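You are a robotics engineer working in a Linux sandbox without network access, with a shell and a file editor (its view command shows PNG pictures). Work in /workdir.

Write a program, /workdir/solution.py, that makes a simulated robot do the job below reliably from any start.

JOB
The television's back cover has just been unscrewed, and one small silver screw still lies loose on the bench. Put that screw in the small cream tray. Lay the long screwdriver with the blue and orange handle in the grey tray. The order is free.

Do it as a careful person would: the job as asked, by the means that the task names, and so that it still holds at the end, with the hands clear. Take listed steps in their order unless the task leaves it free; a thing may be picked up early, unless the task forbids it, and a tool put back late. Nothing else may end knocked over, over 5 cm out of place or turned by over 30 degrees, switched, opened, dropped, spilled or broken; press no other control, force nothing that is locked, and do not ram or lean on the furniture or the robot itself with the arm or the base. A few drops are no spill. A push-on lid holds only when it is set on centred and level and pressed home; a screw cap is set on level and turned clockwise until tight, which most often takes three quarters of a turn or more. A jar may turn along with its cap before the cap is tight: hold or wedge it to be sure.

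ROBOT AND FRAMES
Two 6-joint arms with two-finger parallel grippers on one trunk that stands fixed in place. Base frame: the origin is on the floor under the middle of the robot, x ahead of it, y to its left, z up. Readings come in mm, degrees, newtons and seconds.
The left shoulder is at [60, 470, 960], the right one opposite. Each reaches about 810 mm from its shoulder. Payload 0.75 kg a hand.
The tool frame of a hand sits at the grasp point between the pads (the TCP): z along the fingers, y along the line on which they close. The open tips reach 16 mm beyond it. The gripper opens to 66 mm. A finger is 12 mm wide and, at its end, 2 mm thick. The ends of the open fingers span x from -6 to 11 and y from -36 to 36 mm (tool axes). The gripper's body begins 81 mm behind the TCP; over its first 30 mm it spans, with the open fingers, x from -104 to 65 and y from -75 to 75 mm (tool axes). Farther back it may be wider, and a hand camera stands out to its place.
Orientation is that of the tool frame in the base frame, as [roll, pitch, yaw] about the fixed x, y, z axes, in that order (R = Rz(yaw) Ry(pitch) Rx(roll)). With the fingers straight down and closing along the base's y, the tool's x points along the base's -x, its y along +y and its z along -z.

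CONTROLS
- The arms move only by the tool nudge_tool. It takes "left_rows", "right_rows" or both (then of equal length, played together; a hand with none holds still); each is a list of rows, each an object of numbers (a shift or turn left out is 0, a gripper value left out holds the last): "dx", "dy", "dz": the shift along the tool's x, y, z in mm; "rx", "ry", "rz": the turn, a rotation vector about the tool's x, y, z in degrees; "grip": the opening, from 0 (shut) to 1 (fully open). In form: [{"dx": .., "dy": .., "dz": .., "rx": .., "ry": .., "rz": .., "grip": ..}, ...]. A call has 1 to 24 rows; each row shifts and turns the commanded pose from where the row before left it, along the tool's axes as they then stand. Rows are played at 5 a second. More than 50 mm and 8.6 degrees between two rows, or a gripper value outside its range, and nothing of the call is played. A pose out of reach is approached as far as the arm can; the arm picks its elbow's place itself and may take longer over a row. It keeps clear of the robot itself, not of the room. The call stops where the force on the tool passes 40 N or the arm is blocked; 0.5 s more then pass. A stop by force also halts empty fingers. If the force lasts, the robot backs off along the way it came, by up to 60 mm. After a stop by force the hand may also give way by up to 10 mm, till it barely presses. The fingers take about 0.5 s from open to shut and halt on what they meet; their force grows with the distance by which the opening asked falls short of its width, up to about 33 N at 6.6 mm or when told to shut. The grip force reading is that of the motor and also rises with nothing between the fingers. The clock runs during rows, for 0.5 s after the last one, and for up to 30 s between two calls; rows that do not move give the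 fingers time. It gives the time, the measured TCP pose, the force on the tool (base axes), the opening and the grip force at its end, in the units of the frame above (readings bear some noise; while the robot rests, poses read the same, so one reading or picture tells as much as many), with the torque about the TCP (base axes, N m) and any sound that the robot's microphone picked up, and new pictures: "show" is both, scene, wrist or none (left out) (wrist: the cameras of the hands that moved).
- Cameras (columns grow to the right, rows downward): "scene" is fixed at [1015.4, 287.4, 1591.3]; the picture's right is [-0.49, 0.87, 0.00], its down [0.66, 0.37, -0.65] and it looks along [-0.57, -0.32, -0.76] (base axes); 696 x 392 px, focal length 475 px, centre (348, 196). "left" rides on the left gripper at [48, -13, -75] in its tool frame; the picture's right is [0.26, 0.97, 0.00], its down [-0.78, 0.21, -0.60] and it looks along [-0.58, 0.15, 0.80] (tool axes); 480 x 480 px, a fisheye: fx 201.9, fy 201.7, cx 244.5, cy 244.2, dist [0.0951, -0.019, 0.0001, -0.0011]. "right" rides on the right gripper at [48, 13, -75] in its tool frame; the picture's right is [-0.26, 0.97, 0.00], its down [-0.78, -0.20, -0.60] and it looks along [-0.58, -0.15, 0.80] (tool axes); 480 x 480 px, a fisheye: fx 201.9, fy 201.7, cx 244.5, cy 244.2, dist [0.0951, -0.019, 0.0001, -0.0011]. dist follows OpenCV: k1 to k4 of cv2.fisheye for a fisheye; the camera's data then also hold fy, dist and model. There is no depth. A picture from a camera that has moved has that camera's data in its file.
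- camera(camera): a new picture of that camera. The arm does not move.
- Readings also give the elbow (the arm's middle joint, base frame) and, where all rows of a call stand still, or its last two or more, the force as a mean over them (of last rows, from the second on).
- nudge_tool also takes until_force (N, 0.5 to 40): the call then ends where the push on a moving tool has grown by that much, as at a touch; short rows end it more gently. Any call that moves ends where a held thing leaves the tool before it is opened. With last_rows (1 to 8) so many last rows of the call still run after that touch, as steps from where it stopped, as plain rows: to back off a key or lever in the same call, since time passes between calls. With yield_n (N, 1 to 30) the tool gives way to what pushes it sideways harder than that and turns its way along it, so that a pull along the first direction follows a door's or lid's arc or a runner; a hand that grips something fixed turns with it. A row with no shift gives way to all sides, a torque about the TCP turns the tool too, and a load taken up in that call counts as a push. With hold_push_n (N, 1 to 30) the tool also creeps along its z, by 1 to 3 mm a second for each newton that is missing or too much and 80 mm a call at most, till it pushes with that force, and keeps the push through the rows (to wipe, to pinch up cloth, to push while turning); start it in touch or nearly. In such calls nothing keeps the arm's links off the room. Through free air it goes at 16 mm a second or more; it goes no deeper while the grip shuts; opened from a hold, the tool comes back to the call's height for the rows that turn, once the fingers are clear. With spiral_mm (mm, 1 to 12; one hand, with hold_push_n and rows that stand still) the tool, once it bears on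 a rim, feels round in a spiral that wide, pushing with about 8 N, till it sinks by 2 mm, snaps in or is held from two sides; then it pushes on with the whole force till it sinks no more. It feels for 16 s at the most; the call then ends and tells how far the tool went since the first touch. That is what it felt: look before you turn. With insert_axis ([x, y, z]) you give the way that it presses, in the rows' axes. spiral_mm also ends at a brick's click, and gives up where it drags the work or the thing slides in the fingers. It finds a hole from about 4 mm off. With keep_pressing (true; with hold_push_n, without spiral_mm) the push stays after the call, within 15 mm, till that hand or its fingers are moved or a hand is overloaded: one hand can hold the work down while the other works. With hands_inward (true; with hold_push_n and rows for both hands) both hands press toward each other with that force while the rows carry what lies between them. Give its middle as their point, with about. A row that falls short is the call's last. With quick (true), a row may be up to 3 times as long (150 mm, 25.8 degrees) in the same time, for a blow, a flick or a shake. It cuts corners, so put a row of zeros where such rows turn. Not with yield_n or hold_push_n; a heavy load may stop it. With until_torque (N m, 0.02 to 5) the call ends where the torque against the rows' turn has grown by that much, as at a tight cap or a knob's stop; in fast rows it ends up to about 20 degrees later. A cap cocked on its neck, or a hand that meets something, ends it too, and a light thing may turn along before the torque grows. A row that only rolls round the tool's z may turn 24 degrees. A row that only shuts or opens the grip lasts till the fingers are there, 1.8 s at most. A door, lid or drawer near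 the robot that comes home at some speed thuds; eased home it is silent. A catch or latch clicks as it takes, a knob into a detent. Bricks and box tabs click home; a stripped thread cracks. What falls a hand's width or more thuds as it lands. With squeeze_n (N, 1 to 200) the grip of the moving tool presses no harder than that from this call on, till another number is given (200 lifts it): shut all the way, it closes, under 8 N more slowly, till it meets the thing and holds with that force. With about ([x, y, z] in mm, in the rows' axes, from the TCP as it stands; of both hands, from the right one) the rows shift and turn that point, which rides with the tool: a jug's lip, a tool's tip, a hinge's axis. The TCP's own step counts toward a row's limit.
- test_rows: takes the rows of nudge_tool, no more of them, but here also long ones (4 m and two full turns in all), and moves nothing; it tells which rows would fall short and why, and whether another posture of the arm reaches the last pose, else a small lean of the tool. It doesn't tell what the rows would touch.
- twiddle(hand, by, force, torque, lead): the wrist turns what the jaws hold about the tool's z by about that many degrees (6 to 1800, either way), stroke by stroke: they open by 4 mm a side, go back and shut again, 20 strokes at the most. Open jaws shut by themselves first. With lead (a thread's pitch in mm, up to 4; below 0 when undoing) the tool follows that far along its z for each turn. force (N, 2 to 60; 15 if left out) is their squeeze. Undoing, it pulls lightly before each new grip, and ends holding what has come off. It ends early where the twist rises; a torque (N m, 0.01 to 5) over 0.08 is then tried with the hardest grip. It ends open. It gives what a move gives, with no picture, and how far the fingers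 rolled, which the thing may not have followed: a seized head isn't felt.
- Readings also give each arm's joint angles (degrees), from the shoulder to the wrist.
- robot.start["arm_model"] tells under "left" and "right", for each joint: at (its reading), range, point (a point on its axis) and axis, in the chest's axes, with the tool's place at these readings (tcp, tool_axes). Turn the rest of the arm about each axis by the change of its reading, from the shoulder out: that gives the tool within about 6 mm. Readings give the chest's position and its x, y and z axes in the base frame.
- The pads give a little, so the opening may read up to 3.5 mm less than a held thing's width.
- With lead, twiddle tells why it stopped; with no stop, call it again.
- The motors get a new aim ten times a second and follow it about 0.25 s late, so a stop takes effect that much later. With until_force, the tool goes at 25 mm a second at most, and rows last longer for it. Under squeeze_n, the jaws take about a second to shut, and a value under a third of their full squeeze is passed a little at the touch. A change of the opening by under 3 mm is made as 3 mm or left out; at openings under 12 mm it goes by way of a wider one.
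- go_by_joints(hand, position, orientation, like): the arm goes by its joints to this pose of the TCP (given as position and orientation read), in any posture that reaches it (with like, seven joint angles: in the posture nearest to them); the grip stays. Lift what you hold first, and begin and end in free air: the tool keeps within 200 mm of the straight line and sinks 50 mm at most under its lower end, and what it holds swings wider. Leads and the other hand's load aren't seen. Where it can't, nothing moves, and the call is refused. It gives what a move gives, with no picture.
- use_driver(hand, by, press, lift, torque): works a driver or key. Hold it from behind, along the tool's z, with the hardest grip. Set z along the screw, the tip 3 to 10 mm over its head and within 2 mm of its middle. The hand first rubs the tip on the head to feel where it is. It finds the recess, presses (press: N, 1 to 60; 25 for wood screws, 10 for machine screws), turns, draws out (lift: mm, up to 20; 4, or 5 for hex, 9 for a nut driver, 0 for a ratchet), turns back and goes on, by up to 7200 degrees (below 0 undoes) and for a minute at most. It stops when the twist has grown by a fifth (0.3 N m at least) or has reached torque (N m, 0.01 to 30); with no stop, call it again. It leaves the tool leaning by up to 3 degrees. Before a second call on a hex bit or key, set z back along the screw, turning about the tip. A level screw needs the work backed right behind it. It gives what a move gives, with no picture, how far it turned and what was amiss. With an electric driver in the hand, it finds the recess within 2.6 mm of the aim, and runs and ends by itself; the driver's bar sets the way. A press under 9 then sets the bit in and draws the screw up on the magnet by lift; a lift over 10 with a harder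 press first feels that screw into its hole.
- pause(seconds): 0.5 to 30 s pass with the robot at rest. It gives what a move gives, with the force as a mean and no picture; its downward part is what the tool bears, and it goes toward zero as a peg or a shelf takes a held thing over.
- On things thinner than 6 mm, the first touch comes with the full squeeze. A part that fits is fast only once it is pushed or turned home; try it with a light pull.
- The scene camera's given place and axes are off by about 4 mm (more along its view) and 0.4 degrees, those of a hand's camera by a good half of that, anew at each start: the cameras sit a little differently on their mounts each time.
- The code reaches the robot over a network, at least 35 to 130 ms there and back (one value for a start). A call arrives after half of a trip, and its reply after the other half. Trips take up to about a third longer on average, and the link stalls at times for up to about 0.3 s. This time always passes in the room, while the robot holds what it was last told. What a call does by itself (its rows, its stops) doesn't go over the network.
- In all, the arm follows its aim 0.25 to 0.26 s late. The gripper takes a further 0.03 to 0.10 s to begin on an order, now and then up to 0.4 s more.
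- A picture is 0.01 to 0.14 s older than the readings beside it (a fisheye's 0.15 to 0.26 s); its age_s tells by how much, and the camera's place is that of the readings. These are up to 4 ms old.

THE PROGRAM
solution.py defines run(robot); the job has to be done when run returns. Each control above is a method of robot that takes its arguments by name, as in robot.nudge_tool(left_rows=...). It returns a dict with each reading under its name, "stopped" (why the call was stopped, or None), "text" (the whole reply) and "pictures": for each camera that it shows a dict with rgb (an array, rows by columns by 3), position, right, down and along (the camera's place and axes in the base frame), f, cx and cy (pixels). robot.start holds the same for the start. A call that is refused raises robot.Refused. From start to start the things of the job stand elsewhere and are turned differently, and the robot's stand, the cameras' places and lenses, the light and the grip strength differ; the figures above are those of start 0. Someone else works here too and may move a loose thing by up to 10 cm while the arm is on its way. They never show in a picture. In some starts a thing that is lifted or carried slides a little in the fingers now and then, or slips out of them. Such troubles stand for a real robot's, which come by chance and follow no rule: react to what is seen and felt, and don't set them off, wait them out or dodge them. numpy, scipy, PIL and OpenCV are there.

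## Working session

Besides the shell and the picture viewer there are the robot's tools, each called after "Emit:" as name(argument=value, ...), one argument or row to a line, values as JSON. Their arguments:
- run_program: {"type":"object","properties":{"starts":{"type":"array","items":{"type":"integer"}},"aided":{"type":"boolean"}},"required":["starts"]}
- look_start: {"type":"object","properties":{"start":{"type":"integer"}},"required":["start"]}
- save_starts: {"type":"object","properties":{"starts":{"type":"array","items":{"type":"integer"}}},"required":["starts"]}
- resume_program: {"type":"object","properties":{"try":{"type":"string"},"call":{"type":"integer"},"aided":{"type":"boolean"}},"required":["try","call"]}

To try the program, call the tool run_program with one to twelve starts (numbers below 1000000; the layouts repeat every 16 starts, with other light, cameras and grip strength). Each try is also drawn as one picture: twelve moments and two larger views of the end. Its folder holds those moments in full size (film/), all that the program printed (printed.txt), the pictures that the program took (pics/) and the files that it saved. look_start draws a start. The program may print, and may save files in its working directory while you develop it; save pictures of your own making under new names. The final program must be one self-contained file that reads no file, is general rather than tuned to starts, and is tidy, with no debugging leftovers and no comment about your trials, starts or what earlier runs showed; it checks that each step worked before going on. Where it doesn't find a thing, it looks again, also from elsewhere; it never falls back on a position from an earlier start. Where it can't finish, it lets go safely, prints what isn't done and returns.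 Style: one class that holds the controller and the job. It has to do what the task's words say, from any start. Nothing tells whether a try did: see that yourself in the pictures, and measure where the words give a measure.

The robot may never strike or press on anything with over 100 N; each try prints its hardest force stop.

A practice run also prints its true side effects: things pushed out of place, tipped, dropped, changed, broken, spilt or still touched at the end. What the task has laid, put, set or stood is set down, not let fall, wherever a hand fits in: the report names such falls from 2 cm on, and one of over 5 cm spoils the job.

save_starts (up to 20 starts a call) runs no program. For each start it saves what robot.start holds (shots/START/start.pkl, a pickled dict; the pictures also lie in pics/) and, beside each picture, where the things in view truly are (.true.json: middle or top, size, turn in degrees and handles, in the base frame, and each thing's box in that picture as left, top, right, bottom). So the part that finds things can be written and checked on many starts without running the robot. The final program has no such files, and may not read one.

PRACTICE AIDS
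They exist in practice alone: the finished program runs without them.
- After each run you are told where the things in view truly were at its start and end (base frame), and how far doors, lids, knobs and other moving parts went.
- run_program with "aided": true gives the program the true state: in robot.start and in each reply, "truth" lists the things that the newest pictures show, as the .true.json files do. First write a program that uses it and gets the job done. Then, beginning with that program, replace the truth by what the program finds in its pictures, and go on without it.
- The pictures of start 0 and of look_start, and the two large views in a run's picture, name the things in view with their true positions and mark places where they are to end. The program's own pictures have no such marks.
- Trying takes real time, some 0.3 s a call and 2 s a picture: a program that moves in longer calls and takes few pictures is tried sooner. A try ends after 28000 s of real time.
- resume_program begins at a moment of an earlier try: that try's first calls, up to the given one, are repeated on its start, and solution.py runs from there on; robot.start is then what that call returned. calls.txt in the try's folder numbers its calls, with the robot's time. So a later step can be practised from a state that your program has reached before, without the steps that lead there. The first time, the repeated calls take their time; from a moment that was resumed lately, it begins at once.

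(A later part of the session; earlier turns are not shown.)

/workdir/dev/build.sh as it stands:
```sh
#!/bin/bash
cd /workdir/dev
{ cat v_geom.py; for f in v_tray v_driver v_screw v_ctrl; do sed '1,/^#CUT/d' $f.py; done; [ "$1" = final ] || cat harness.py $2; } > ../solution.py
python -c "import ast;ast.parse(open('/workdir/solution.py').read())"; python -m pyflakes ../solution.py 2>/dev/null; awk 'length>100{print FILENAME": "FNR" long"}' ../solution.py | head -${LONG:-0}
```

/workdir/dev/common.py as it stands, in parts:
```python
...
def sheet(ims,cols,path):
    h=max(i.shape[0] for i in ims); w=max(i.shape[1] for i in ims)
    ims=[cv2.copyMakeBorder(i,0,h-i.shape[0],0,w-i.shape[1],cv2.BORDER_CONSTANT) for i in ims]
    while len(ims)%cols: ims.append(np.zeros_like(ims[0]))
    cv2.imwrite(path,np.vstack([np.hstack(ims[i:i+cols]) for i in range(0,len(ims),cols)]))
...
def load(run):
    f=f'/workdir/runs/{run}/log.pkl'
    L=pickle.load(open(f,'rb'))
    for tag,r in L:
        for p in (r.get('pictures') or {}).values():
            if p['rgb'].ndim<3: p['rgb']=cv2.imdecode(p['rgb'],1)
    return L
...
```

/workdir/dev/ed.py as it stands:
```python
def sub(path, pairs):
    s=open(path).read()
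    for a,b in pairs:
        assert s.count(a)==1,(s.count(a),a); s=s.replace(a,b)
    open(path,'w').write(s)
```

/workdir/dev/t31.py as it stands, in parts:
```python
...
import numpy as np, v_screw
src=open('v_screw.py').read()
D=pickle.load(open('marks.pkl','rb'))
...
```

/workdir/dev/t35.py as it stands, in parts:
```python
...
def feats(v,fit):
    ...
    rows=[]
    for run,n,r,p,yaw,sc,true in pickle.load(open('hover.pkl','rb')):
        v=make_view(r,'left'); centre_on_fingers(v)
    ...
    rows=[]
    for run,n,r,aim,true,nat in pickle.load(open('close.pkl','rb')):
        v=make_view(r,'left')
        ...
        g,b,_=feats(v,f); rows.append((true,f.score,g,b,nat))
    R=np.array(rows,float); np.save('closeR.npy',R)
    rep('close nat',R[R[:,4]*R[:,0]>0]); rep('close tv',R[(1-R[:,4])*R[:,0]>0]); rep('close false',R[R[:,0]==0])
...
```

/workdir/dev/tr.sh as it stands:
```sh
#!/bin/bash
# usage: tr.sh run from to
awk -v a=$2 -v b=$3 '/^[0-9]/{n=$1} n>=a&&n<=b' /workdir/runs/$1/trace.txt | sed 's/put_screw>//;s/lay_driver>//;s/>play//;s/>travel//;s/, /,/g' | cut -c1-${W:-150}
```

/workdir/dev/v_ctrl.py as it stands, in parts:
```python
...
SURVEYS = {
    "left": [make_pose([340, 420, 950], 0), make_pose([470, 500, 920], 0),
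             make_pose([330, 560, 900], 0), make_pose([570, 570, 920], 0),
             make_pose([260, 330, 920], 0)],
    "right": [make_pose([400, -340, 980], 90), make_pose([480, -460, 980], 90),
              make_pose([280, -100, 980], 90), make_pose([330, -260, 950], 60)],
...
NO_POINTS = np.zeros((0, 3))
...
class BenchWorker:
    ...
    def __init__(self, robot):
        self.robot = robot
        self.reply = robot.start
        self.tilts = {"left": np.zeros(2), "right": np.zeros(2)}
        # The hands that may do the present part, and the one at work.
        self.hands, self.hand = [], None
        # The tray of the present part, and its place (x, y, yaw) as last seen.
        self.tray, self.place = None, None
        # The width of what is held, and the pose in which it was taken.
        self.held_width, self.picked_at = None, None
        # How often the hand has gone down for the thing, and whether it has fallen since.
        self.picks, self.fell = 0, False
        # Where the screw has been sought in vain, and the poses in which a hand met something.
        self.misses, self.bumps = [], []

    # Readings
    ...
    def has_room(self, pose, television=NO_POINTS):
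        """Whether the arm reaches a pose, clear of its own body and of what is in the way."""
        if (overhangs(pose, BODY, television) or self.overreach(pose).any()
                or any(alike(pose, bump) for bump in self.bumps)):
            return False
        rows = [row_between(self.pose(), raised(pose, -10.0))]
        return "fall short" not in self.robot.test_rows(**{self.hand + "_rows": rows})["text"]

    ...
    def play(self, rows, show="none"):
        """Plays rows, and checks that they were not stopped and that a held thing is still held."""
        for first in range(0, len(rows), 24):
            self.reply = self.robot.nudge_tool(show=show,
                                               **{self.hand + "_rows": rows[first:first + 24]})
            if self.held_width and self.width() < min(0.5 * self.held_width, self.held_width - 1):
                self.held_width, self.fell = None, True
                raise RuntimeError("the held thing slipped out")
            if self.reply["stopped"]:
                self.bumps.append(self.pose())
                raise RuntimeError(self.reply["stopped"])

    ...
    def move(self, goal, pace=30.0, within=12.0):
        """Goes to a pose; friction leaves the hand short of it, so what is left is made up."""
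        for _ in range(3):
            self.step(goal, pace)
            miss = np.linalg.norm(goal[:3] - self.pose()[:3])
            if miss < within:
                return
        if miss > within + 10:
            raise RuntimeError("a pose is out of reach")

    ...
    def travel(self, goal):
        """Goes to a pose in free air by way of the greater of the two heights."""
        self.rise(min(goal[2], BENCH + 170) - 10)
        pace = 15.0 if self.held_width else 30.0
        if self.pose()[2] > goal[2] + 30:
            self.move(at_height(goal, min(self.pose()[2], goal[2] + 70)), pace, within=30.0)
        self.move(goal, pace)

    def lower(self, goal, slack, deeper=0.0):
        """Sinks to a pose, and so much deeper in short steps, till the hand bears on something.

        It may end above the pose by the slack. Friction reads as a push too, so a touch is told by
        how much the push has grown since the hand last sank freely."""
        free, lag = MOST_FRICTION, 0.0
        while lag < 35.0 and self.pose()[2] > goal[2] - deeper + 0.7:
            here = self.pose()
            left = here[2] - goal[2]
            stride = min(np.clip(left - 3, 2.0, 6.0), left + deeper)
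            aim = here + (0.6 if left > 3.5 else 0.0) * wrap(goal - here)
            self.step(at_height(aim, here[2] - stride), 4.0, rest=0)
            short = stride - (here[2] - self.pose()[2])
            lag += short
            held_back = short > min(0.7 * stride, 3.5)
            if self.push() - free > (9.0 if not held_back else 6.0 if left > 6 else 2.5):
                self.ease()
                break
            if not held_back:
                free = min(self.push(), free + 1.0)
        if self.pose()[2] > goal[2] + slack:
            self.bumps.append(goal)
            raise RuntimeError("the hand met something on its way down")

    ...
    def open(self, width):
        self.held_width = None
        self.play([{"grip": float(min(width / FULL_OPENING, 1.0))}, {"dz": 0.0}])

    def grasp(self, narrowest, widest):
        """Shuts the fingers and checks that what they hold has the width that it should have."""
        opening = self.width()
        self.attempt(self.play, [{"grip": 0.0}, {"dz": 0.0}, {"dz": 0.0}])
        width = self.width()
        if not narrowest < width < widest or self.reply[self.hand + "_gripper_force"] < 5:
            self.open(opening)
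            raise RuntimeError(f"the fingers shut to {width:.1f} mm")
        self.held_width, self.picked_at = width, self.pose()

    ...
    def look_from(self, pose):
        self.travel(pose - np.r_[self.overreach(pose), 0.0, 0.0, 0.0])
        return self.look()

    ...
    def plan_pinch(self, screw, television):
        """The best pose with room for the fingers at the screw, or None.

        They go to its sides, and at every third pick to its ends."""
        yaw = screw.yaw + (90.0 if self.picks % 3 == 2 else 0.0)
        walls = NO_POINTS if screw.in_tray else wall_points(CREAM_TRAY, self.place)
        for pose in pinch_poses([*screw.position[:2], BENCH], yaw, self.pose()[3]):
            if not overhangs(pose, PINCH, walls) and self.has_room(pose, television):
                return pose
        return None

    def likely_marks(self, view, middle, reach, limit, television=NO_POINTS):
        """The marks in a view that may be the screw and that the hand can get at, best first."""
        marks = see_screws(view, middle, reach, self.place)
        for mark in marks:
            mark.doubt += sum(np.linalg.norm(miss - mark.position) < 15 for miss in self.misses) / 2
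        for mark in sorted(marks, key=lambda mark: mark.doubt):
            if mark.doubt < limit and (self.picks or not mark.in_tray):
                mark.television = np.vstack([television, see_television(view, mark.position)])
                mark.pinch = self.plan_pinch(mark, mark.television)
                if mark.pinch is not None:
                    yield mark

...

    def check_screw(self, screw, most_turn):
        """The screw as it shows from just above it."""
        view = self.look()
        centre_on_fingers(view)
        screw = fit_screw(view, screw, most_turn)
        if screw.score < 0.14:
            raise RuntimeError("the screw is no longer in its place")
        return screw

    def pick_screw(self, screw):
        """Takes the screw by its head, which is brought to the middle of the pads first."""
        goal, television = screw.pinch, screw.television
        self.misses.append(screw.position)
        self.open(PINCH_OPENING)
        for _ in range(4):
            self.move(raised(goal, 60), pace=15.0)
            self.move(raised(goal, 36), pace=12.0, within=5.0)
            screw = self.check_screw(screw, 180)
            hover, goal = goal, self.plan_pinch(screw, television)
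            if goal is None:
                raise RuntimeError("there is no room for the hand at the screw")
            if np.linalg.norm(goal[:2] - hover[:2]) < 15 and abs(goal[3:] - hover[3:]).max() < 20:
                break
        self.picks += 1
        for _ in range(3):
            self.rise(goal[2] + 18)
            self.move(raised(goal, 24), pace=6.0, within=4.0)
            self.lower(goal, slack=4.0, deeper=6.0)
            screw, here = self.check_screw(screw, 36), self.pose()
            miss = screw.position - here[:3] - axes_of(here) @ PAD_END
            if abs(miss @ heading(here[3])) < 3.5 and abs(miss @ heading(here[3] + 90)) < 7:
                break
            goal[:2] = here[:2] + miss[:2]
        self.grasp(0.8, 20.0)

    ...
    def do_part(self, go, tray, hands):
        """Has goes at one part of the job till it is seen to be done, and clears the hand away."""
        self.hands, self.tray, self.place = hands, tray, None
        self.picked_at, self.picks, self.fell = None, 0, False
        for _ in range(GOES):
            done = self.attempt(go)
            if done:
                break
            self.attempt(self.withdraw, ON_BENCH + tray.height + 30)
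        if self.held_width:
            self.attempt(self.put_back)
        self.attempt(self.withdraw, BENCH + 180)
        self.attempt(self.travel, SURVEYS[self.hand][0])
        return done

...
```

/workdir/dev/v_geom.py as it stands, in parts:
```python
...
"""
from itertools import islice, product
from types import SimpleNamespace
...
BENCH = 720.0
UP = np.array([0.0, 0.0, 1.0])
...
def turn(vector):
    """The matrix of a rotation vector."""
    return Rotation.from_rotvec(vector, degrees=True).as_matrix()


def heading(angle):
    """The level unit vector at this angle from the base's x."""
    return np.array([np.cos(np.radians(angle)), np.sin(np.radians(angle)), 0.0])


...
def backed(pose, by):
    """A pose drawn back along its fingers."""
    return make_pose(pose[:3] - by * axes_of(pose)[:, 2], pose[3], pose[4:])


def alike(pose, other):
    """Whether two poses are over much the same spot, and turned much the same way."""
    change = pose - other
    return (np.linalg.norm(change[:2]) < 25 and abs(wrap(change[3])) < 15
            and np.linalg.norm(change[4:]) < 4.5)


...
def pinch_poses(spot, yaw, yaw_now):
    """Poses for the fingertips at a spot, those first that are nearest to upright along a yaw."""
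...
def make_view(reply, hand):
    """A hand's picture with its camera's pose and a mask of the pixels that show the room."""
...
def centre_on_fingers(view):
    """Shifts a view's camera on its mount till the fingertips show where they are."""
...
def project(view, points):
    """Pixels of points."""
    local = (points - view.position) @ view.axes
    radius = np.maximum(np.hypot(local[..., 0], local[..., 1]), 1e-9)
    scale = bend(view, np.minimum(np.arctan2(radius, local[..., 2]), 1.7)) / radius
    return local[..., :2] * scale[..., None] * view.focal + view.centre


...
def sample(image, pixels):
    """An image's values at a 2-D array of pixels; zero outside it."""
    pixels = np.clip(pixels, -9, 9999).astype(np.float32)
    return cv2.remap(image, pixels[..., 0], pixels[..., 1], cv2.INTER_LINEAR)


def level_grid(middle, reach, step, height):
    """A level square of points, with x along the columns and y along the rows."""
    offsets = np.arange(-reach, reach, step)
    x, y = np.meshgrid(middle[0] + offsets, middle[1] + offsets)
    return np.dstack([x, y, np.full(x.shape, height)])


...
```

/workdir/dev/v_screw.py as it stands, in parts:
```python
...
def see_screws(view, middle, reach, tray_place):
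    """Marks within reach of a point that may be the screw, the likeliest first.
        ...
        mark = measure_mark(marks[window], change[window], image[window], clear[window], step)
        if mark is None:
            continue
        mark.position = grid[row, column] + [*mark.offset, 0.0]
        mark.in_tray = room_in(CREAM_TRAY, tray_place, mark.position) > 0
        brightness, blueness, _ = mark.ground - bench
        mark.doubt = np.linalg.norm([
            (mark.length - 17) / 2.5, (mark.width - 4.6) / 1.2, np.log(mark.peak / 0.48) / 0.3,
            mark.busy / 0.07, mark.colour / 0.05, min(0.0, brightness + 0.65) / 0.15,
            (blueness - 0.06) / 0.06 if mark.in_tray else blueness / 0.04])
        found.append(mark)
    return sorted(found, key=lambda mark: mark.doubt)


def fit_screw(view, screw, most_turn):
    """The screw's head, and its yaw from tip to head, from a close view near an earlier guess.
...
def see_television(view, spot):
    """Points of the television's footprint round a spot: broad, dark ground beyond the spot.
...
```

```bash
cd /workdir/dev && cat > t36.py <<'EOF'
from t35 import *
R=np.load('closeR.npy')
rows=[]
for run,n,r,p,yaw,sc,true in pickle.load(open('hover.pkl','rb')):
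    v=make_view(r,'left'); centre_on_fingers(v)
    g,b,_=feats(v,SimpleNamespace(position=p,yaw=yaw)); rows.append((true,sc,g,b,1))
H=np.array(rows,float)
for name,X in (('hover',H),('close',R)):
    for g0,s0,pw in ((0.25,0.025,1),(0.25,0.025,2),(0.2,0.025,2),(0.3,0.025,2)):
        q=X[:,1]*np.minimum(X[:,2]/g0,1)*np.minimum(s0/X[:,3],1)**pw
        print(name,g0,s0,pw,'nat',np.sort(q[(X[:,0]>0)&(X[:,4]>0)])[:4].round(2),'tv',np.sort(q[(X[:,0]>0)&(X[:,4]==0)])[:9].round(2),'false',np.sort(q[X[:,0]==0])[-9:].round(2))
D=pickle.load(open('close.pkl','rb'))
q=R[:,1]*np.minimum(R[:,2]/.25,1)*np.minimum(.025/R[:,3],1)**2
idx=[i for i in np.argsort(q) if R[i,0]][:10]+[i for i in np.argsort(-q) if not R[i,0]][:10]
ims=[]
for i in idx:
    run,n,r,aim,true,nat=D[i]; v=make_view(r,'left')
    f=fit_screw(v,SimpleNamespace(position=aim,yaw=0.0,in_tray=False),180)
    g=level_grid([0,0],26,0.37,0.0)@turn(UP*f.yaw).T+f.position-5*heading(f.yaw)
    im=sample(v.rgb,project(v,g))[:,:,::-1].copy()
    cv2.putText(im,'%s %d'%(run[1:3]+'_'+run[9:],n),(2,12),0,0.4,(0,160,0) if true else (0,0,255),1); cv2.putText(im,'%.2f %.2f %.3f'%(q[i],R[i,2],R[i,3]),(2,136),0,0.4,(255,255,0),1)
    ims.append(im)
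sheet(ims,10,'o.png')
EOF
python t36.py
```

```text
hover 0.25 0.025 1 nat [0.18 0.2  0.29 0.3 ] tv [] false [0.18 0.18 0.19 0.19 0.19 0.21 0.21 0.21 0.21]
hover 0.25 0.025 2 nat [0.14 0.14 0.27 0.28] tv [] false [0.12 0.13 0.13 0.14 0.15 0.15 0.15 0.18 0.21]
hover 0.2 0.025 2 nat [0.14 0.14 0.27 0.28] tv [] false [0.14 0.15 0.15 0.16 0.16 0.17 0.19 0.23 0.26]
hover 0.3 0.025 2 nat [0.14 0.14 0.27 0.28] tv [] false [0.11 0.12 0.12 0.13 0.14 0.15 0.15 0.15 0.18]
close 0.25 0.025 1 nat [0.2  0.24 0.3  0.33] tv [0.06 0.1  0.12 0.15 0.25 0.25 0.26 0.28 0.3 ] false [0.2  0.21 0.21 0.21 0.21 0.21 0.24 0.32 0.37]
close 0.25 0.025 2 nat [0.2  0.24 0.3  0.33] tv [0.05 0.09 0.1  0.14 0.2  0.23 0.23 0.25 0.29] false [0.14 0.14 0.14 0.15 0.18 0.19 0.2  0.27 0.37]
close 0.2 0.025 2 nat [0.25 0.29 0.3  0.33] tv [0.06 0.12 0.13 0.14 0.2  0.23 0.23 0.25 0.29] false [0.14 0.15 0.15 0.16 0.2  0.24 0.25 0.27 0.37]
close 0.3 0.025 2 nat [0.17 0.2  0.26 0.29] tv [0.04 0.08 0.08 0.14 0.2  0.23 0.23 0.25 0.29] false [0.14 0.14 0.14 0.15 0.15 0.16 0.17 0.27 0.37]
```

View /workdir/dev/o.png

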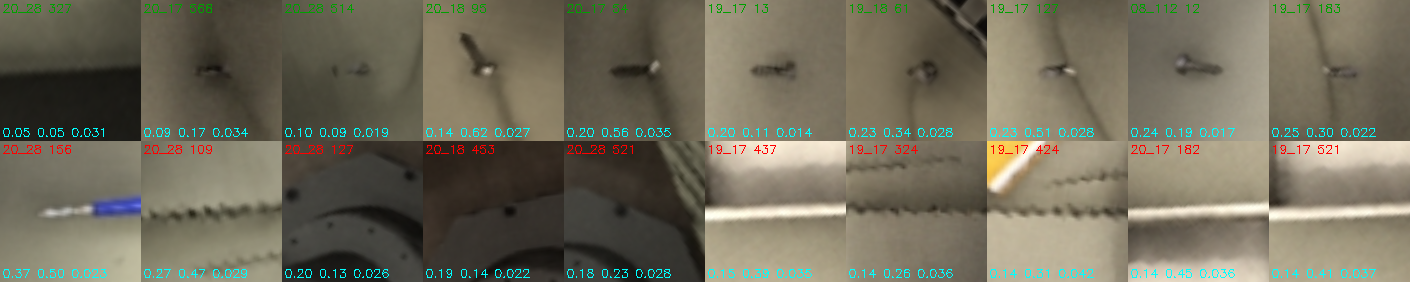

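```bash
cd /workdir/dev && python - <<'EOF'
from ed import sub
sub('v_geom.py',[("from itertools import islice, product","from itertools import islice")])
sub('v_screw.py',[("brightness + 0.65","brightness + 0.4")])
s=open('v_ctrl.py').read()
a=s.index("    def likely_marks("); b=s.index("    def check_screw(")
s=s[:a]+'''    def likely_marks(self, view, middle, reach, television=NO_POINTS):
        """The marks in a view that may be the screw and that the hand can get at, best first."""
        marks = see_screws(view, middle, reach, self.place)
        for mark in marks:
            mark.doubt += sum(np.linalg.norm(spot - mark.position) < 20 for spot in self.tried) / 2
        for mark in sorted(marks, key=lambda mark: mark.doubt):
            if mark.doubt < 4.2 and (self.tried or not mark.in_tray):
                mark.television = np.vstack([television, see_television(view, mark.position)])
                mark.pinch = self.plan_pinch(mark, mark.television)
                if mark.pinch is not None:
                    yield mark

    def find_screw(self):
        """Looks along the way it was carried, then all over; ends with the hand above the screw.

        A mark counts only if it shows from close by too. If none is beyond doubt, the best one is
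        taken."""
        poses = [] if self.picked_at is None else [self.pose(), backed(self.picked_at, 125)]
        doubtful = []
        for pose in poses + SURVEYS[self.hand]:
            view = self.look_from(pose)
            for mark in islice(self.likely_marks(view, view.tcp, 260), 2):
                close = self.look_from(backed(mark.pinch, 115))
                screw = next(self.likely_marks(close, mark.position, 40, mark.television), None)
                if screw and screw.doubt < 2.8:
                    return screw
                doubtful += [screw] if screw else []
        if not doubtful:
            raise RuntimeError("the screw was not found")
        screw = min(doubtful, key=lambda mark: mark.doubt)
        self.travel(backed(screw.pinch, 115))
        return screw

'''+s[b:]
open('v_ctrl.py','w').write(s)
sub('v_ctrl.py',[
('''        # How often the hand has gone down for the thing, and whether it has fallen since.
        self.picks, self.fell = 0, False
        # Where the screw has been sought in vain, and the poses in which a hand met something.
        self.misses, self.bumps = [], []
''','''        # Whether the thing has fallen since it was last taken.
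        self.fell = False
        # Where a hand has reached for the screw, and the poses that have come to nothing.
        self.tried, self.barred = [], []
'''),
("any(alike(pose, bump) for bump in self.bumps)","any(alike(pose, other) for other in self.barred)"),
("                self.bumps.append(self.pose())","                self.barred.append(self.pose())"),
("            self.bumps.append(goal)","            self.barred.append(goal)"),
('''            self.open(opening)
            raise RuntimeError(f"the fingers shut''','''            self.barred.append(self.pose())
            self.open(opening)
            raise RuntimeError(f"the fingers shut'''),
('''        """The best pose with room for the fingers at the screw, or None.

        They go to its sides, and at every third pick to its ends."""
        yaw = screw.yaw + (90.0 if self.picks % 3 == 2 else 0.0)
''','''        """The best pose with room for the fingers at the screw, or None."""
'''),
("pinch_poses([*screw.position[:2], BENCH], yaw, self.pose()[3])","pinch_poses([*screw.position[:2], BENCH], screw.yaw, self.pose()[3])"),
("        self.misses.append(screw.position)\n","        self.tried.append(screw.position)\n"),
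('''        self.picks += 1
        for _ in range(3):''','''        for _ in range(3):'''),
('''        self.picks += 1
        goal[2]''','''        goal[2]'''),
("        self.picked_at, self.picks, self.fell = None, 0, False\n","        self.picked_at, self.fell = None, False\n"),
])
EOF
grep -n "picks\|misses\|bumps" v_ctrl.py; W=170 ./tr.sh 020_start18 72 92; W=170 ./tr.sh 020_start18 108 126
```

```text
72 103.6 find_screw>look_from>look [478.1,395.1,847.2,97.6,-20.0,-2.9] F [2.6,0.6,6.4] w 65.5 0.1 
    see_screws [([488.8,355.6],[68.5,1.7],False),([500.5,230.0],[99.6,5.1],False)]
    test_rows every row is in reach
73 104.9 pick_screw>pick_screw>open [477.3,395.2,846.0,97.6,-19.9,-2.7] F [-9.5,0.4,2.0] w 30.4 0.0 
74 106.5 pick_screw>pick_screw>move [482.9,365.1,794.5,97.9,-20.0,-2.3] F [-12.1,2.9,5.0] w 30.4 0.1 
75 107.6 pick_screw>pick_screw>move [488.7,363.8,772.9,99.3,-19.5,-3.0] F [-10.5,2.1,5.8] w 30.4 0.0 
76 108.4 pick_screw>pick_screw>check_screw>look [489.9,363.8,772.7,99.2,-19.5,-3.3] F [-3.5,0.4,5.5] w 30.4 0.0 
    fit_screw ([485.6,361.6],68.5,0.3700000047683716)
    test_rows every row is in reach
77 111.5 pick_screw>pick_screw>move [489.0,371.4,793.4,68.4,-27.8,10.5] F [-15.2,-0.7,2.4] w 30.4 0.1 
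78 112.7 pick_screw>pick_screw>move [488.2,372.0,773.2,68.2,-28.0,11.8] F [-14.1,0.3,6.0] w 30.4 0.1 
79 113.5 pick_screw>pick_screw>check_screw>look [488.4,372.0,773.2,68.2,-28.0,11.8] F [-12.6,-0.8,5.3] w 30.4 0.1 
    fit_screw ([486.4,360.4],68.5,0.47999998927116394)
    test_rows every row is in reach
80 115.2 pick_screw>pick_screw>move [491.5,372.5,759.7,68.5,-28.0,10.8] F [-10.4,0.7,6.5] w 30.4 0.0 
81 116.2 pick_screw>pick_screw>lower [491.4,372.5,754.1,68.8,-28.0,10.7] F [-13.9,3.4,8.6] w 30.4 0.0 
82 117.2 pick_screw>pick_screw>lower [492.2,372.7,751.0,68.5,-28.1,10.4] F [-13.1,6.3,12.2] w 30.4 0.1 
83 118.1 pick_screw>pick_screw>lower [493.3,373.6,749.9,67.5,-28.1,10.3] F [-22.1,8.3,19.4] w 30.4 0.1 
84 119.1 pick_screw>pick_screw>lower>ease [493.4,373.7,749.9,67.4,-28.1,10.3] F [-19.5,7.6,14.2] w 30.4 0.1 
85 120.0 pick_screw>pick_screw>lower>ease [493.2,373.7,750.2,67.3,-28.0,10.4] F [-14.1,6.5,9.1] w 30.4 0.0 
86 121.4 withdraw>rise>move [486.6,369.3,765.0,69.3,-28.0,12.5] F [11.9,0.3,-9.7] w 30.4 0.1 
87 122.5 withdraw>rise>move [492.8,370.4,785.3,67.4,-27.8,10.7] F [14.1,-0.9,-8.7] w 30.4 0.1 
88 123.7 withdraw>open [491.4,371.2,785.6,67.2,-27.8,10.8] F [14.6,-1.2,-8.5] w 65.5 0.0 
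89 125.4 find_tray>check_tray>look_from>rise>move [489.4,371.1,835.3,67.3,-27.9,11.0] F [-0.8,-1.5,-9.4] w 65.5 0.1 
90 128.8 find_tray>check_tray>look_from>move [319.7,371.3,853.6,0.2,0.6,-0.9] F [12.7,-3.9,-4.0] w 65.5 0.1 
91 129.6 find_tray>check_tray>look_from>look [319.5,371.3,853.6,0.2,0.6,-0.9] F [13.0,-3.9,-4.4] w 65.5 0.0 
    see_tray ([277.5,369.8,32.7],[1.5,1.6],[0.48,0.61,0.62,0.69])
92 130.6 find_screw>look_from>move [319.4,371.4,853.6,0.2,0.6,-0.9] F [12.1,-3.6,-3.9] w 65.5 0.0 
108 160.0 pick_screw>pick_screw>check_screw>look [480.7,368.2,773.8,103.2,-9.3,-1.9] F [-9.2,2.9,4.7] w 30.4 0.1 
    fit_screw ([484.2,359.1],-287.2,0.4399999976158142)
    test_rows every row is in reach
109 165.8 pick_screw>pick_screw>move [478.0,361.2,775.9,0.0,-18.1,-13.0] F [15.2,-2.3,-9.6] w 30.4 0.1 
110 168.7 pick_screw>pick_screw>move [478.6,359.2,784.6,-47.3,-22.5,-18.8] F [13.5,-1.7,-9.0] w 30.4 0.0 
111 169.7 pick_screw>pick_screw>move [481.4,363.1,798.4,-47.4,-22.2,-20.3] F [9.8,-3.1,-10.0] w 30.4 0.0 
112 170.8 pick_screw>pick_screw>move [486.3,363.9,790.3,-47.5,-22.1,-22.6] F [0.0,1.2,5.5] w 30.4 0.1 
113 172.0 pick_screw>pick_screw>move [480.0,363.5,774.4,-46.6,-21.7,-20.7] F [-6.5,2.1,5.6] w 30.4 0.1 
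114 172.7 pick_screw>pick_screw>check_screw>look [480.0,363.4,774.4,-46.6,-21.7,-20.7] F [-6.0,2.0,6.0] w 30.4 0.1 
    fit_screw ([481.8,363.1],-131.2,0.38999998569488525)
    test_rows every row is in reach
115 178.5 pick_screw>pick_screw>move [478.0,365.7,768.4,-4.9,-18.5,-15.4] F [-11.4,2.8,5.9] w 30.4 0.0 
116 183.9 pick_screw>pick_screw>move [477.6,367.4,766.3,37.2,-15.0,-10.7] F [-12.2,2.3,4.6] w 30.4 0.0 
117 189.2 pick_screw>pick_screw>move [477.4,368.6,762.4,78.8,-11.7,-6.1] F [-12.5,2.3,4.0] w 30.4 0.1 
118 193.4 pick_screw>pick_screw>move [478.0,370.6,760.7,108.6,-9.6,-2.7] F [-8.5,2.0,5.1] w 30.4 0.1 
119 194.3 pick_screw>pick_screw>lower [479.2,370.0,756.3,108.8,-9.5,-3.0] F [-4.5,1.9,5.5] w 30.4 0.1 
120 195.3 pick_screw>pick_screw>lower [477.9,369.3,748.9,108.9,-9.3,-2.6] F [-10.8,3.7,6.3] w 30.4 0.0 
121 196.3 pick_screw>pick_screw>lower [478.7,369.5,747.9,109.0,-9.2,-2.7] F [-18.9,5.1,16.3] w 29.4 0.0 
122 197.2 pick_screw>pick_screw>lower>ease [478.8,369.5,747.9,109.0,-9.2,-2.7] F [-15.7,3.8,12.5] w 29.2 0.1 
123 198.2 pick_screw>pick_screw>lower>ease [478.5,369.5,748.1,108.9,-9.3,-2.6] F [-10.3,2.7,5.7] w 29.8 0.1 
124 198.9 pick_screw>pick_screw>lower>ease [478.6,369.5,748.1,109.0,-9.3,-2.7] F [5.0,1.8,4.5] w 29.7 0.0 
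125 199.7 pick_screw>pick_screw>lower>ease [478.5,369.5,748.2,109.1,-9.3,-2.7] F [6.2,-0.8,0.0] w 29.8 0.1 
126 201.0 withdraw>rise>move [476.2,369.5,777.1,109.0,-9.4,-2.2] F [11.8,-1.8,-9.3] w 30.4 0.0 
```

```bash
cd /workdir/dev && LONG=20 ./build.sh final; ./build.sh dev faults.py
```

```text
(no output)
```

Emit:
run_program(
  starts=[17,20,21,22,24,25],
  aided=true,
)

```text
start 17: the program ran to its end; ended at 1105 s after 853 calls; force stops 1, the hardest at 40 N; side effects: none; picture: runs/021_start17/film.png
truly, at the start (base frame, mm): cover screw middle [407.0, 413.0, 723.0], turned -129.0 degrees; screw tray top [230.0, 354.0, 722.0], turned 55.0 degrees; cross-head screwdriver middle [362.0, -39.0, 733.0], turned 114.0 degrees; scrap tray top [420.0, -380.0, 722.0], turned -90.0 degrees; screw tray middle [230.0, 354.0, 729.0], turned 55.0 degrees; television back cover middle [641.0, 103.0, 933.0], turned -59.0 degrees; blue mains tester middle [465.0, 524.0, 727.0], turned -87.0 degrees; tube television middle [641.0, 103.0, 878.0], turned -59.0 degrees; yellow notebook cover middle [589.0, 568.0, 728.0], turned to -0.0 degrees (shut 0.0, open 180.0); yellow notebook middle [589.0, 567.0, 725.0], turned -80.0 degrees
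truly, at the end (base frame, mm): cover screw middle [433.0, 331.0, 723.0], turned -66.0 degrees; screw tray top [230.0, 354.0, 722.0], turned 55.0 degrees; cross-head screwdriver middle [409.0, -378.0, 736.0], turned 119.0 degrees; scrap tray top [420.0, -380.0, 722.0], turned -90.0 degrees; scrap tray middle [420.0, -380.0, 745.0], turned -90.0 degrees; screw tray middle [230.0, 354.0, 729.0], turned 55.0 degrees; blue mains tester middle [465.0, 524.0, 727.0], turned -87.0 degrees; power supply board middle [592.0, -470.0, 727.0], turned -169.0 degrees; red battery middle [635.0, -281.0, 725.0], turned 73.0 degrees; dark green circuit board middle [572.0, -521.0, 722.0], turned 147.0 degrees; multimeter dial middle [481.0, -613.0, 753.0], turned to 0.0 degrees (shut 0.0, open 340.0); yellow notebook cover middle [589.0, 568.0, 728.0], turned to -0.0 degrees (shut 0.0, open 180.0); yellow notebook middle [589.0, 567.0, 725.0], turned -80.0 degrees; black multimeter middle [485.0, -608.0, 735.0], turned -142.0 degrees; paper tape roll middle [674.0, -337.0, 726.0], turned -70.0 degrees; black test lead middle [439.0, -619.0, 727.0]
truly, parts that move: yellow notebook cover turns from 0 (shut) to 180 (open) degrees: -0 at the start, -0 to -0 on the way, -0 at the end; blue notebook cover turns from 0 (shut) to 180 (open) degrees: -0 at the start, -0 to -0 on the way, -0 at the end; timer start key slides from 0 (shut) to 2 (open) mm: -0 at the start, -0 to -0 on the way, -0 at the end; timer second key slides from 0 (shut) to 2 (open) mm: -0 at the start, -0 to -0 on the way, -0 at the end; timer minute key slides from 0 (shut) to 2 (open) mm: -0 at the start, -0 to -0 on the way, -0 at the end; power strip switch turns from 0 (shut) to 24 (open) degrees: -0 at the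 start, -0 to -0 on the way, -0 at the end; multimeter dial turns from 0 (shut) to 340 (open) degrees: 0 at the start, 0 to 0 on the way, 0 at the end
FAULTS (60, -20) 75
Setback: laid by the TV
Setback: the hand met something on its way down
Setback: the fingers shut to 0.0 mm
Setback: the hand met something on its way down
Setback: the fingers shut to 0.0 mm
Setback: the fingers shut to 0.0 mm
Setback: there is no room for the hand at the screw
Setback: stopped in row 2 (left hand): the force on the tool passed its limit at 40 N (the readings are from after the stop); the commanded pose is now the measured one
Setback: the fingers shut to 0.0 mm
Setback: the hand met something on its way down
Setback: the screw was not found
Setback: the fingers shut to 0.0 mm
Not done: the screw is not seen in the cream tray.
Setback: the held thing slipped out
Setback: pushed to the TV
Done: the screwdriver is in the grey tray.

start 20: the program ran to its end; ended at 228 s after 162 calls; force stops 0; side effects: none; picture: runs/021_start20/film.png
truly, at the start (base frame, mm): cover screw middle [457.0, 463.0, 723.0], turned -129.0 degrees; screw tray top [269.0, 436.0, 722.0], turned -132.0 degrees; cross-head screwdriver middle [412.0, 11.0, 733.0], turned 114.0 degrees; screw tray middle [269.0, 436.0, 729.0], turned -132.0 degrees; blue mains tester middle [515.0, 574.0, 727.0], turned -87.0 degrees; television back cover middle [691.0, 153.0, 933.0], turned -59.0 degrees; yellow notebook cover middle [639.0, 618.0, 728.0], turned to -0.0 degrees (shut 0.0, open 180.0); yellow notebook middle [639.0, 617.0, 725.0], turned -80.0 degrees; tube television middle [691.0, 153.0, 878.0], turned -59.0 degrees; scrap tray middle [470.0, -330.0, 745.0], turned -90.0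 degrees; blue notebook cover middle [606.0, 736.0, 725.0], turned to -0.0 degrees (shut 0.0, open 180.0); blue notebook middle [606.0, 735.0, 722.0], turned -72.0 degrees
truly, at the end (base frame, mm): cover screw middle [259.0, 434.0, 726.0], turned -60.0 degrees; screw tray top [269.0, 436.0, 722.0], turned -133.0 degrees; cross-head screwdriver middle [477.0, -330.0, 736.0], turned 60.0 degrees; scrap tray top [470.0, -330.0, 722.0], turned -90.0 degrees; screw tray middle [269.0, 436.0, 729.0], turned -133.0 degrees; scrap tray middle [470.0, -330.0, 745.0], turned -90.0 degrees; blue mains tester middle [515.0, 574.0, 727.0], turned -87.0 degrees; multimeter dial middle [531.0, -563.0, 753.0], turned to 0.0 degrees (shut 0.0, open 340.0); black lead plug middle [493.0, -593.0, 751.0], turned -142.0 degrees; black test lead middle [489.0, -569.0, 727.0]; black multimeter middle [535.0, -558.0, 735.0], turned -142.0 degrees; power supply board middle [642.0, -420.0, 727.0], turned -169.0 degrees; red lead plug middle [505.0, -608.0, 750.0], turned -142.0 degrees; dark green circuit board middle [623.0, -471.0, 722.0], turned 147.0 degrees; red test lead middle [462.0, -603.0, 722.0]; red test probe middle [687.0, -520.0, 735.0], turned -8.0 degrees
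truly, parts that move: yellow notebook cover turns from 0 (shut) to 180 (open) degrees: -0 at the start, -0 to -0 on the way, -0 at the end; blue notebook cover turns from 0 (shut) to 180 (open) degrees: -0 at the start, -0 to -0 on the way, -0 at the end; timer start key slides from 0 (shut) to 2 (open) mm: -0 at the start, -0 to -0 on the way, -0 at the end; timer second key slides from 0 (shut) to 2 (open) mm: -0 at the start, -0 to -0 on the way, -0 at the end; timer minute key slides from 0 (shut) to 2 (open) mm: -0 at the start, -0 to -0 on the way, -0 at the end; multimeter dial turns from 0 (shut) to 340 (open) degrees: 0 at the start, 0 to 0 on the way, 0 at the end
FAULTS stale stale_tray
Setback: the screw is no longer in its place
Done: the screw is in the cream tray.
Setback: the grey tray was not found
Done: the screwdriver is in the grey tray.

start 21: the program ran to its end; ended at 847 s after 706 calls; force stops 0; side effects: none; picture: runs/021_start21/film.png
truly, at the start (base frame, mm): cover screw middle [457.0, 413.0, 723.0], turned -129.0 degrees; screw tray top [279.0, 428.0, 722.0], turned 93.0 degrees; cross-head screwdriver middle [412.0, -39.0, 733.0], turned 114.0 degrees; scrap tray top [470.0, -380.0, 722.0], turned -90.0 degrees; screw tray middle [279.0, 428.0, 729.0], turned 93.0 degrees; television back cover middle [691.0, 103.0, 933.0], turned -59.0 degrees; blue mains tester middle [515.0, 524.0, 727.0], turned -87.0 degrees; tube television middle [691.0, 103.0, 878.0], turned -59.0 degrees; scrap tray middle [470.0, -380.0, 745.0], turned -90.0 degrees; yellow notebook cover middle [639.0, 568.0, 728.0], turned to -0.0 degrees (shut 0.0, open 180.0); yellow notebook middle [639.0, 567.0, 725.0], turned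 -80.0 degrees
truly, at the end (base frame, mm): cover screw middle [332.0, 433.0, 723.0], turned -76.0 degrees; screw tray top [279.0, 428.0, 722.0], turned 93.0 degrees; cross-head screwdriver middle [452.0, -379.0, 736.0], turned 121.0 degrees; scrap tray top [470.0, -380.0, 722.0], turned -90.0 degrees; screw tray middle [279.0, 428.0, 729.0], turned 93.0 degrees; scrap tray middle [470.0, -380.0, 745.0], turned -90.0 degrees; blue mains tester middle [515.0, 524.0, 727.0], turned -87.0 degrees; power supply board middle [642.0, -470.0, 727.0], turned -169.0 degrees; multimeter dial middle [531.0, -613.0, 753.0], turned to 0.0 degrees (shut 0.0, open 340.0); red battery middle [685.0, -281.0, 725.0], turned 73.0 degrees; black test lead middle [489.0, -619.0, 727.0]; black multimeter middle [535.0, -608.0, 735.0], turned -142.0 degrees; dark green circuit board middle [623.0, -521.0, 722.0], turned 147.0 degrees; yellow notebook cover middle [638.0, 567.0, 728.0], turned to -0.0 degrees (shut 0.0, open 180.0); yellow notebook middle [639.0, 566.0, 725.0], turned -79.0 degrees; paper tape roll middle [724.0, -337.0, 726.0], turned -70.0 degrees
truly, parts that move: yellow notebook cover turns from 0 (shut) to 180 (open) degrees: -0 at the start, -0 to -0 on the way, -0 at the end; blue notebook cover turns from 0 (shut) to 180 (open) degrees: -0 at the start, -0 to -0 on the way, -0 at the end; timer start key slides from 0 (shut) to 2 (open) mm: -0 at the start, -0 to -0 on the way, -0 at the end; timer second key slides from 0 (shut) to 2 (open) mm: -0 at the start, -0 to -0 on the way, -0 at the end; timer minute key slides from 0 (shut) to 2 (open) mm: -0 at the start, -0 to -0 on the way, -0 at the end; power strip switch turns from 0 (shut) to 24 (open) degrees: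 -0 at the start, -0 to -0 on the way, -0 at the end; multimeter dial turns from 0 (shut) to 340 (open) degrees: 0 at the start, 0 to 0 on the way, 0 at the end
FAULTS wall_end stale
Setback: laid by the wall
Setback: the fingers shut to 0.0 mm
Setback: the fingers shut to 0.0 mm
Setback: there is no room for the hand at the screw
Setback: the fingers shut to 0.0 mm
Setback: the screw was not found
Setback: the screw was not found
Setback: the screw was not found
Setback: the screw was not found
Setback: the screw was not found
Setback: the screw was not found
Setback: the screw was not found
Not done: the screw is not seen in the cream tray.
Setback: the screwdriver is no longer in its place
Done: the screwdriver is in the grey tray.

start 22: the program ran to its end; ended at 239 s after 202 calls; force stops 0; side effects: screwdriver was dropped, not set down; cross-head screwdriver was let fall 9 cm into its place; picture: runs/021_start22/film.png
truly, at the start (base frame, mm): cover screw middle [457.0, 413.0, 723.0], turned -129.0 degrees; screw tray top [308.0, 492.0, 722.0], turned -91.0 degrees; cross-head screwdriver middle [412.0, -39.0, 733.0], turned 114.0 degrees; scrap tray top [470.0, -380.0, 722.0], turned -90.0 degrees; screw tray middle [308.0, 492.0, 729.0], turned -91.0 degrees; blue mains tester middle [515.0, 524.0, 727.0], turned -87.0 degrees; television back cover middle [691.0, 103.0, 933.0], turned -59.0 degrees; yellow notebook cover middle [639.0, 568.0, 728.0], turned to -0.0 degrees (shut 0.0, open 180.0); yellow notebook middle [639.0, 567.0, 725.0], turned -80.0 degrees; tube television middle [691.0, 103.0, 878.0], turned -59.0 degrees; scrap tray middle [470.0, -380.0, 745.0], turned -90.0 degrees
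truly, at the end (base frame, mm): cover screw middle [299.0, 489.0, 726.0], turned 42.0 degrees; screw tray top [308.0, 492.0, 722.0], turned -91.0 degrees; cross-head screwdriver middle [423.0, -378.0, 736.0], turned 106.0 degrees; scrap tray top [468.0, -380.0, 722.0], turned -90.0 degrees; screw tray middle [308.0, 492.0, 729.0], turned -91.0 degrees; scrap tray middle [468.0, -380.0, 745.0], turned -90.0 degrees; blue mains tester middle [515.0, 524.0, 727.0], turned -87.0 degrees; power supply board middle [642.0, -470.0, 727.0], turned -169.0 degrees; multimeter dial middle [531.0, -613.0, 753.0], turned to 0.0 degrees (shut 0.0, open 340.0); red battery middle [685.0, -281.0, 725.0], turned 73.0 degrees; black test lead middle [489.0, -619.0, 727.0]; black multimeter middle [535.0, -608.0, 735.0], turned -142.0 degrees; dark green circuit board middle [623.0, -521.0, 722.0], turned 147.0 degrees; yellow notebook cover middle [639.0, 568.0, 728.0], turned to -0.0 degrees (shut 0.0, open 180.0); yellow notebook middle [639.0, 567.0, 725.0], turned -80.0 degrees; paper tape roll middle [724.0, -337.0, 726.0], turned -70.0 degrees
truly, parts that move: yellow notebook cover turns from 0 (shut) to 180 (open) degrees: -0 at the start, -0 to -0 on the way, -0 at the end; blue notebook cover turns from 0 (shut) to 180 (open) degrees: -0 at the start, -0 to -0 on the way, -0 at the end; timer start key slides from 0 (shut) to 2 (open) mm: -0 at the start, -0 to -0 on the way, -0 at the end; timer second key slides from 0 (shut) to 2 (open) mm: -0 at the start, -0 to -0 on the way, -0 at the end; timer minute key slides from 0 (shut) to 2 (open) mm: -0 at the start, -0 to -0 on the way, -0 at the end; multimeter dial turns from 0 (shut) to 340 (open) degrees: 0 at the start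, 0 to 0 on the way, 0 at the end
FAULTS mid over
Setback: the held thing slipped out
Done: the screw is in the cream tray.
Setback: the held thing slipped out
Setback: the hand met something on its way down
Setback: the hand met something on its way down
Done: the screwdriver is in the grey tray.

start 24: the program ran to its end; ended at 174 s after 141 calls; force stops 0; side effects: none; picture: runs/021_start24/film.png
truly, at the start (base frame, mm): screw tray top [282.0, 328.0, 722.0], turned 46.0 degrees; cross-head screwdriver middle [412.0, -39.0, 733.0], turned 114.0 degrees; scrap tray top [470.0, -380.0, 722.0], turned -90.0 degrees; screw tray middle [282.0, 328.0, 729.0], turned 46.0 degrees; television back cover middle [691.0, 103.0, 933.0], turned -59.0 degrees; tube television middle [691.0, 103.0, 878.0], turned -59.0 degrees; scrap tray middle [470.0, -380.0, 745.0], turned -90.0 degrees
truly, at the end (base frame, mm): cover screw middle [249.0, 322.0, 726.0], turned -129.0 degrees; screw tray top [282.0, 328.0, 722.0], turned 46.0 degrees; cross-head screwdriver middle [458.0, -380.0, 736.0], turned 120.0 degrees; scrap tray top [470.0, -380.0, 722.0], turned -90.0 degrees; screw tray middle [282.0, 328.0, 729.0], turned 46.0 degrees; scrap tray middle [470.0, -380.0, 745.0], turned -90.0 degrees; blue mains tester middle [515.0, 524.0, 727.0], turned -87.0 degrees; power supply board middle [642.0, -470.0, 727.0], turned -169.0 degrees; red battery middle [685.0, -281.0, 725.0], turned 73.0 degrees; black test lead middle [489.0, -619.0, 727.0]; black multimeter middle [535.0, -608.0, 735.0], turned -142.0 degrees; dark green circuit board middle [622.0, -521.0, 722.0], turned 147.0 degrees; yellow notebook cover middle [639.0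, 568.0, 728.0], turned to -0.0 degrees (shut 0.0, open 180.0); yellow notebook middle [639.0, 567.0, 725.0], turned -80.0 degrees; paper tape roll middle [724.0, -337.0, 726.0], turned -70.0 degrees; red test lead middle [462.0, -653.0, 722.0]
truly, parts that move: yellow notebook cover turns from 0 (shut) to 180 (open) degrees: -0 at the start, -0 to -0 on the way, -0 at the end; blue notebook cover turns from 0 (shut) to 180 (open) degrees: -0 at the start, -0 to -0 on the way, -0 at the end; timer start key slides from 0 (shut) to 2 (open) mm: -0 at the start, -0 to -0 on the way, -0 at the end; timer second key slides from 0 (shut) to 2 (open) mm: -0 at the start, -0 to -0 on the way, -0 at the end; timer minute key slides from 0 (shut) to 2 (open) mm: -0 at the start, -0 to -0 on the way, -0 at the end; multimeter dial turns from 0 (shut) to 340 (open) degrees: 0 at the start, 0 to 0 on the way, 0 at the end
FAULTS rim mid
Setback: the held thing slipped out
Done: the screw is in the cream tray.
Setback: the held thing slipped out
Done: the screwdriver is in the grey tray.

start 25: the program ran to its end; ended at 365 s after 300 calls; force stops 0; side effects: none; picture: runs/021_start25/film.png
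truly, at the start (base frame, mm): cover screw middle [457.0, 363.0, 723.0], turned -129.0 degrees; screw tray top [280.0, 285.0, 722.0], turned 44.0 degrees; cross-head screwdriver middle [412.0, -89.0, 733.0], turned 114.0 degrees; scrap tray top [470.0, -430.0, 722.0], turned -90.0 degrees; screw tray middle [280.0, 285.0, 729.0], turned 44.0 degrees; television back cover middle [691.0, 53.0, 933.0], turned -59.0 degrees; tube television middle [691.0, 53.0, 878.0], turned -59.0 degrees; scrap tray middle [470.0, -430.0, 745.0], turned -90.0 degrees; blue mains tester middle [515.0, 474.0, 727.0], turned -87.0 degrees
truly, at the end (base frame, mm): cover screw middle [271.0, 292.0, 726.0], turned -95.0 degrees; screw tray top [280.0, 285.0, 722.0], turned 44.0 degrees; cross-head screwdriver middle [457.0, -430.0, 736.0], turned 118.0 degrees; scrap tray top [470.0, -430.0, 722.0], turned -90.0 degrees; screw tray middle [280.0, 285.0, 729.0], turned 44.0 degrees; scrap tray middle [470.0, -430.0, 745.0], turned -90.0 degrees; blue mains tester middle [515.0, 474.0, 727.0], turned -87.0 degrees; red battery middle [685.0, -331.0, 725.0], turned 73.0 degrees; yellow notebook cover middle [639.0, 518.0, 728.0], turned to -0.0 degrees (shut 0.0, open 180.0); yellow notebook middle [639.0, 517.0, 725.0], turned -80.0 degrees; power supply board middle [642.0, -520.0, 727.0], turned -169.0 degrees; paper tape roll middle [724.0, -387.0, 726.0], turned -70.0 degrees; multimeter dial middle [531.0, -663.0, 753.0], turned to 0.0 degrees (shut 0.0, open 340.0); blue notebook cover middle [606.0, 636.0, 725.0], turned to -0.0 degrees (shut 0.0, open 180.0); dark green circuit board middle [622.0, -571.0, 722.0], turned 147.0 degrees; blue notebook middle [606.0, 635.0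, 722.0], turned -72.0 degrees
truly, parts that move: yellow notebook cover turns from 0 (shut) to 180 (open) degrees: -0 at the start, -0 to -0 on the way, -0 at the end; blue notebook cover turns from 0 (shut) to 180 (open) degrees: -0 at the start, -0 to -0 on the way, -0 at the end; timer start key slides from 0 (shut) to 2 (open) mm: -0 at the start, -0 to -0 on the way, -0 at the end; timer second key slides from 0 (shut) to 2 (open) mm: -0 at the start, -0 to -0 on the way, -0 at the end; timer minute key slides from 0 (shut) to 2 (open) mm: -0 at the start, -0 to -0 on the way, -0 at the end; power strip switch turns from 0 (shut) to 24 (open) degrees: -0 at the start, -0 to -0 on the way, -0 at the end; multimeter dial turns from 0 (shut) to 340 (open) degrees: 0 at the start, 0 to 0 on the way, 0 at the end
FAULTS (70, 80) side
Setback: laid by the TV
Setback: the hand met something on its way down
Done: the screw is in the cream tray.
Done: the screwdriver is in the grey tray.
```

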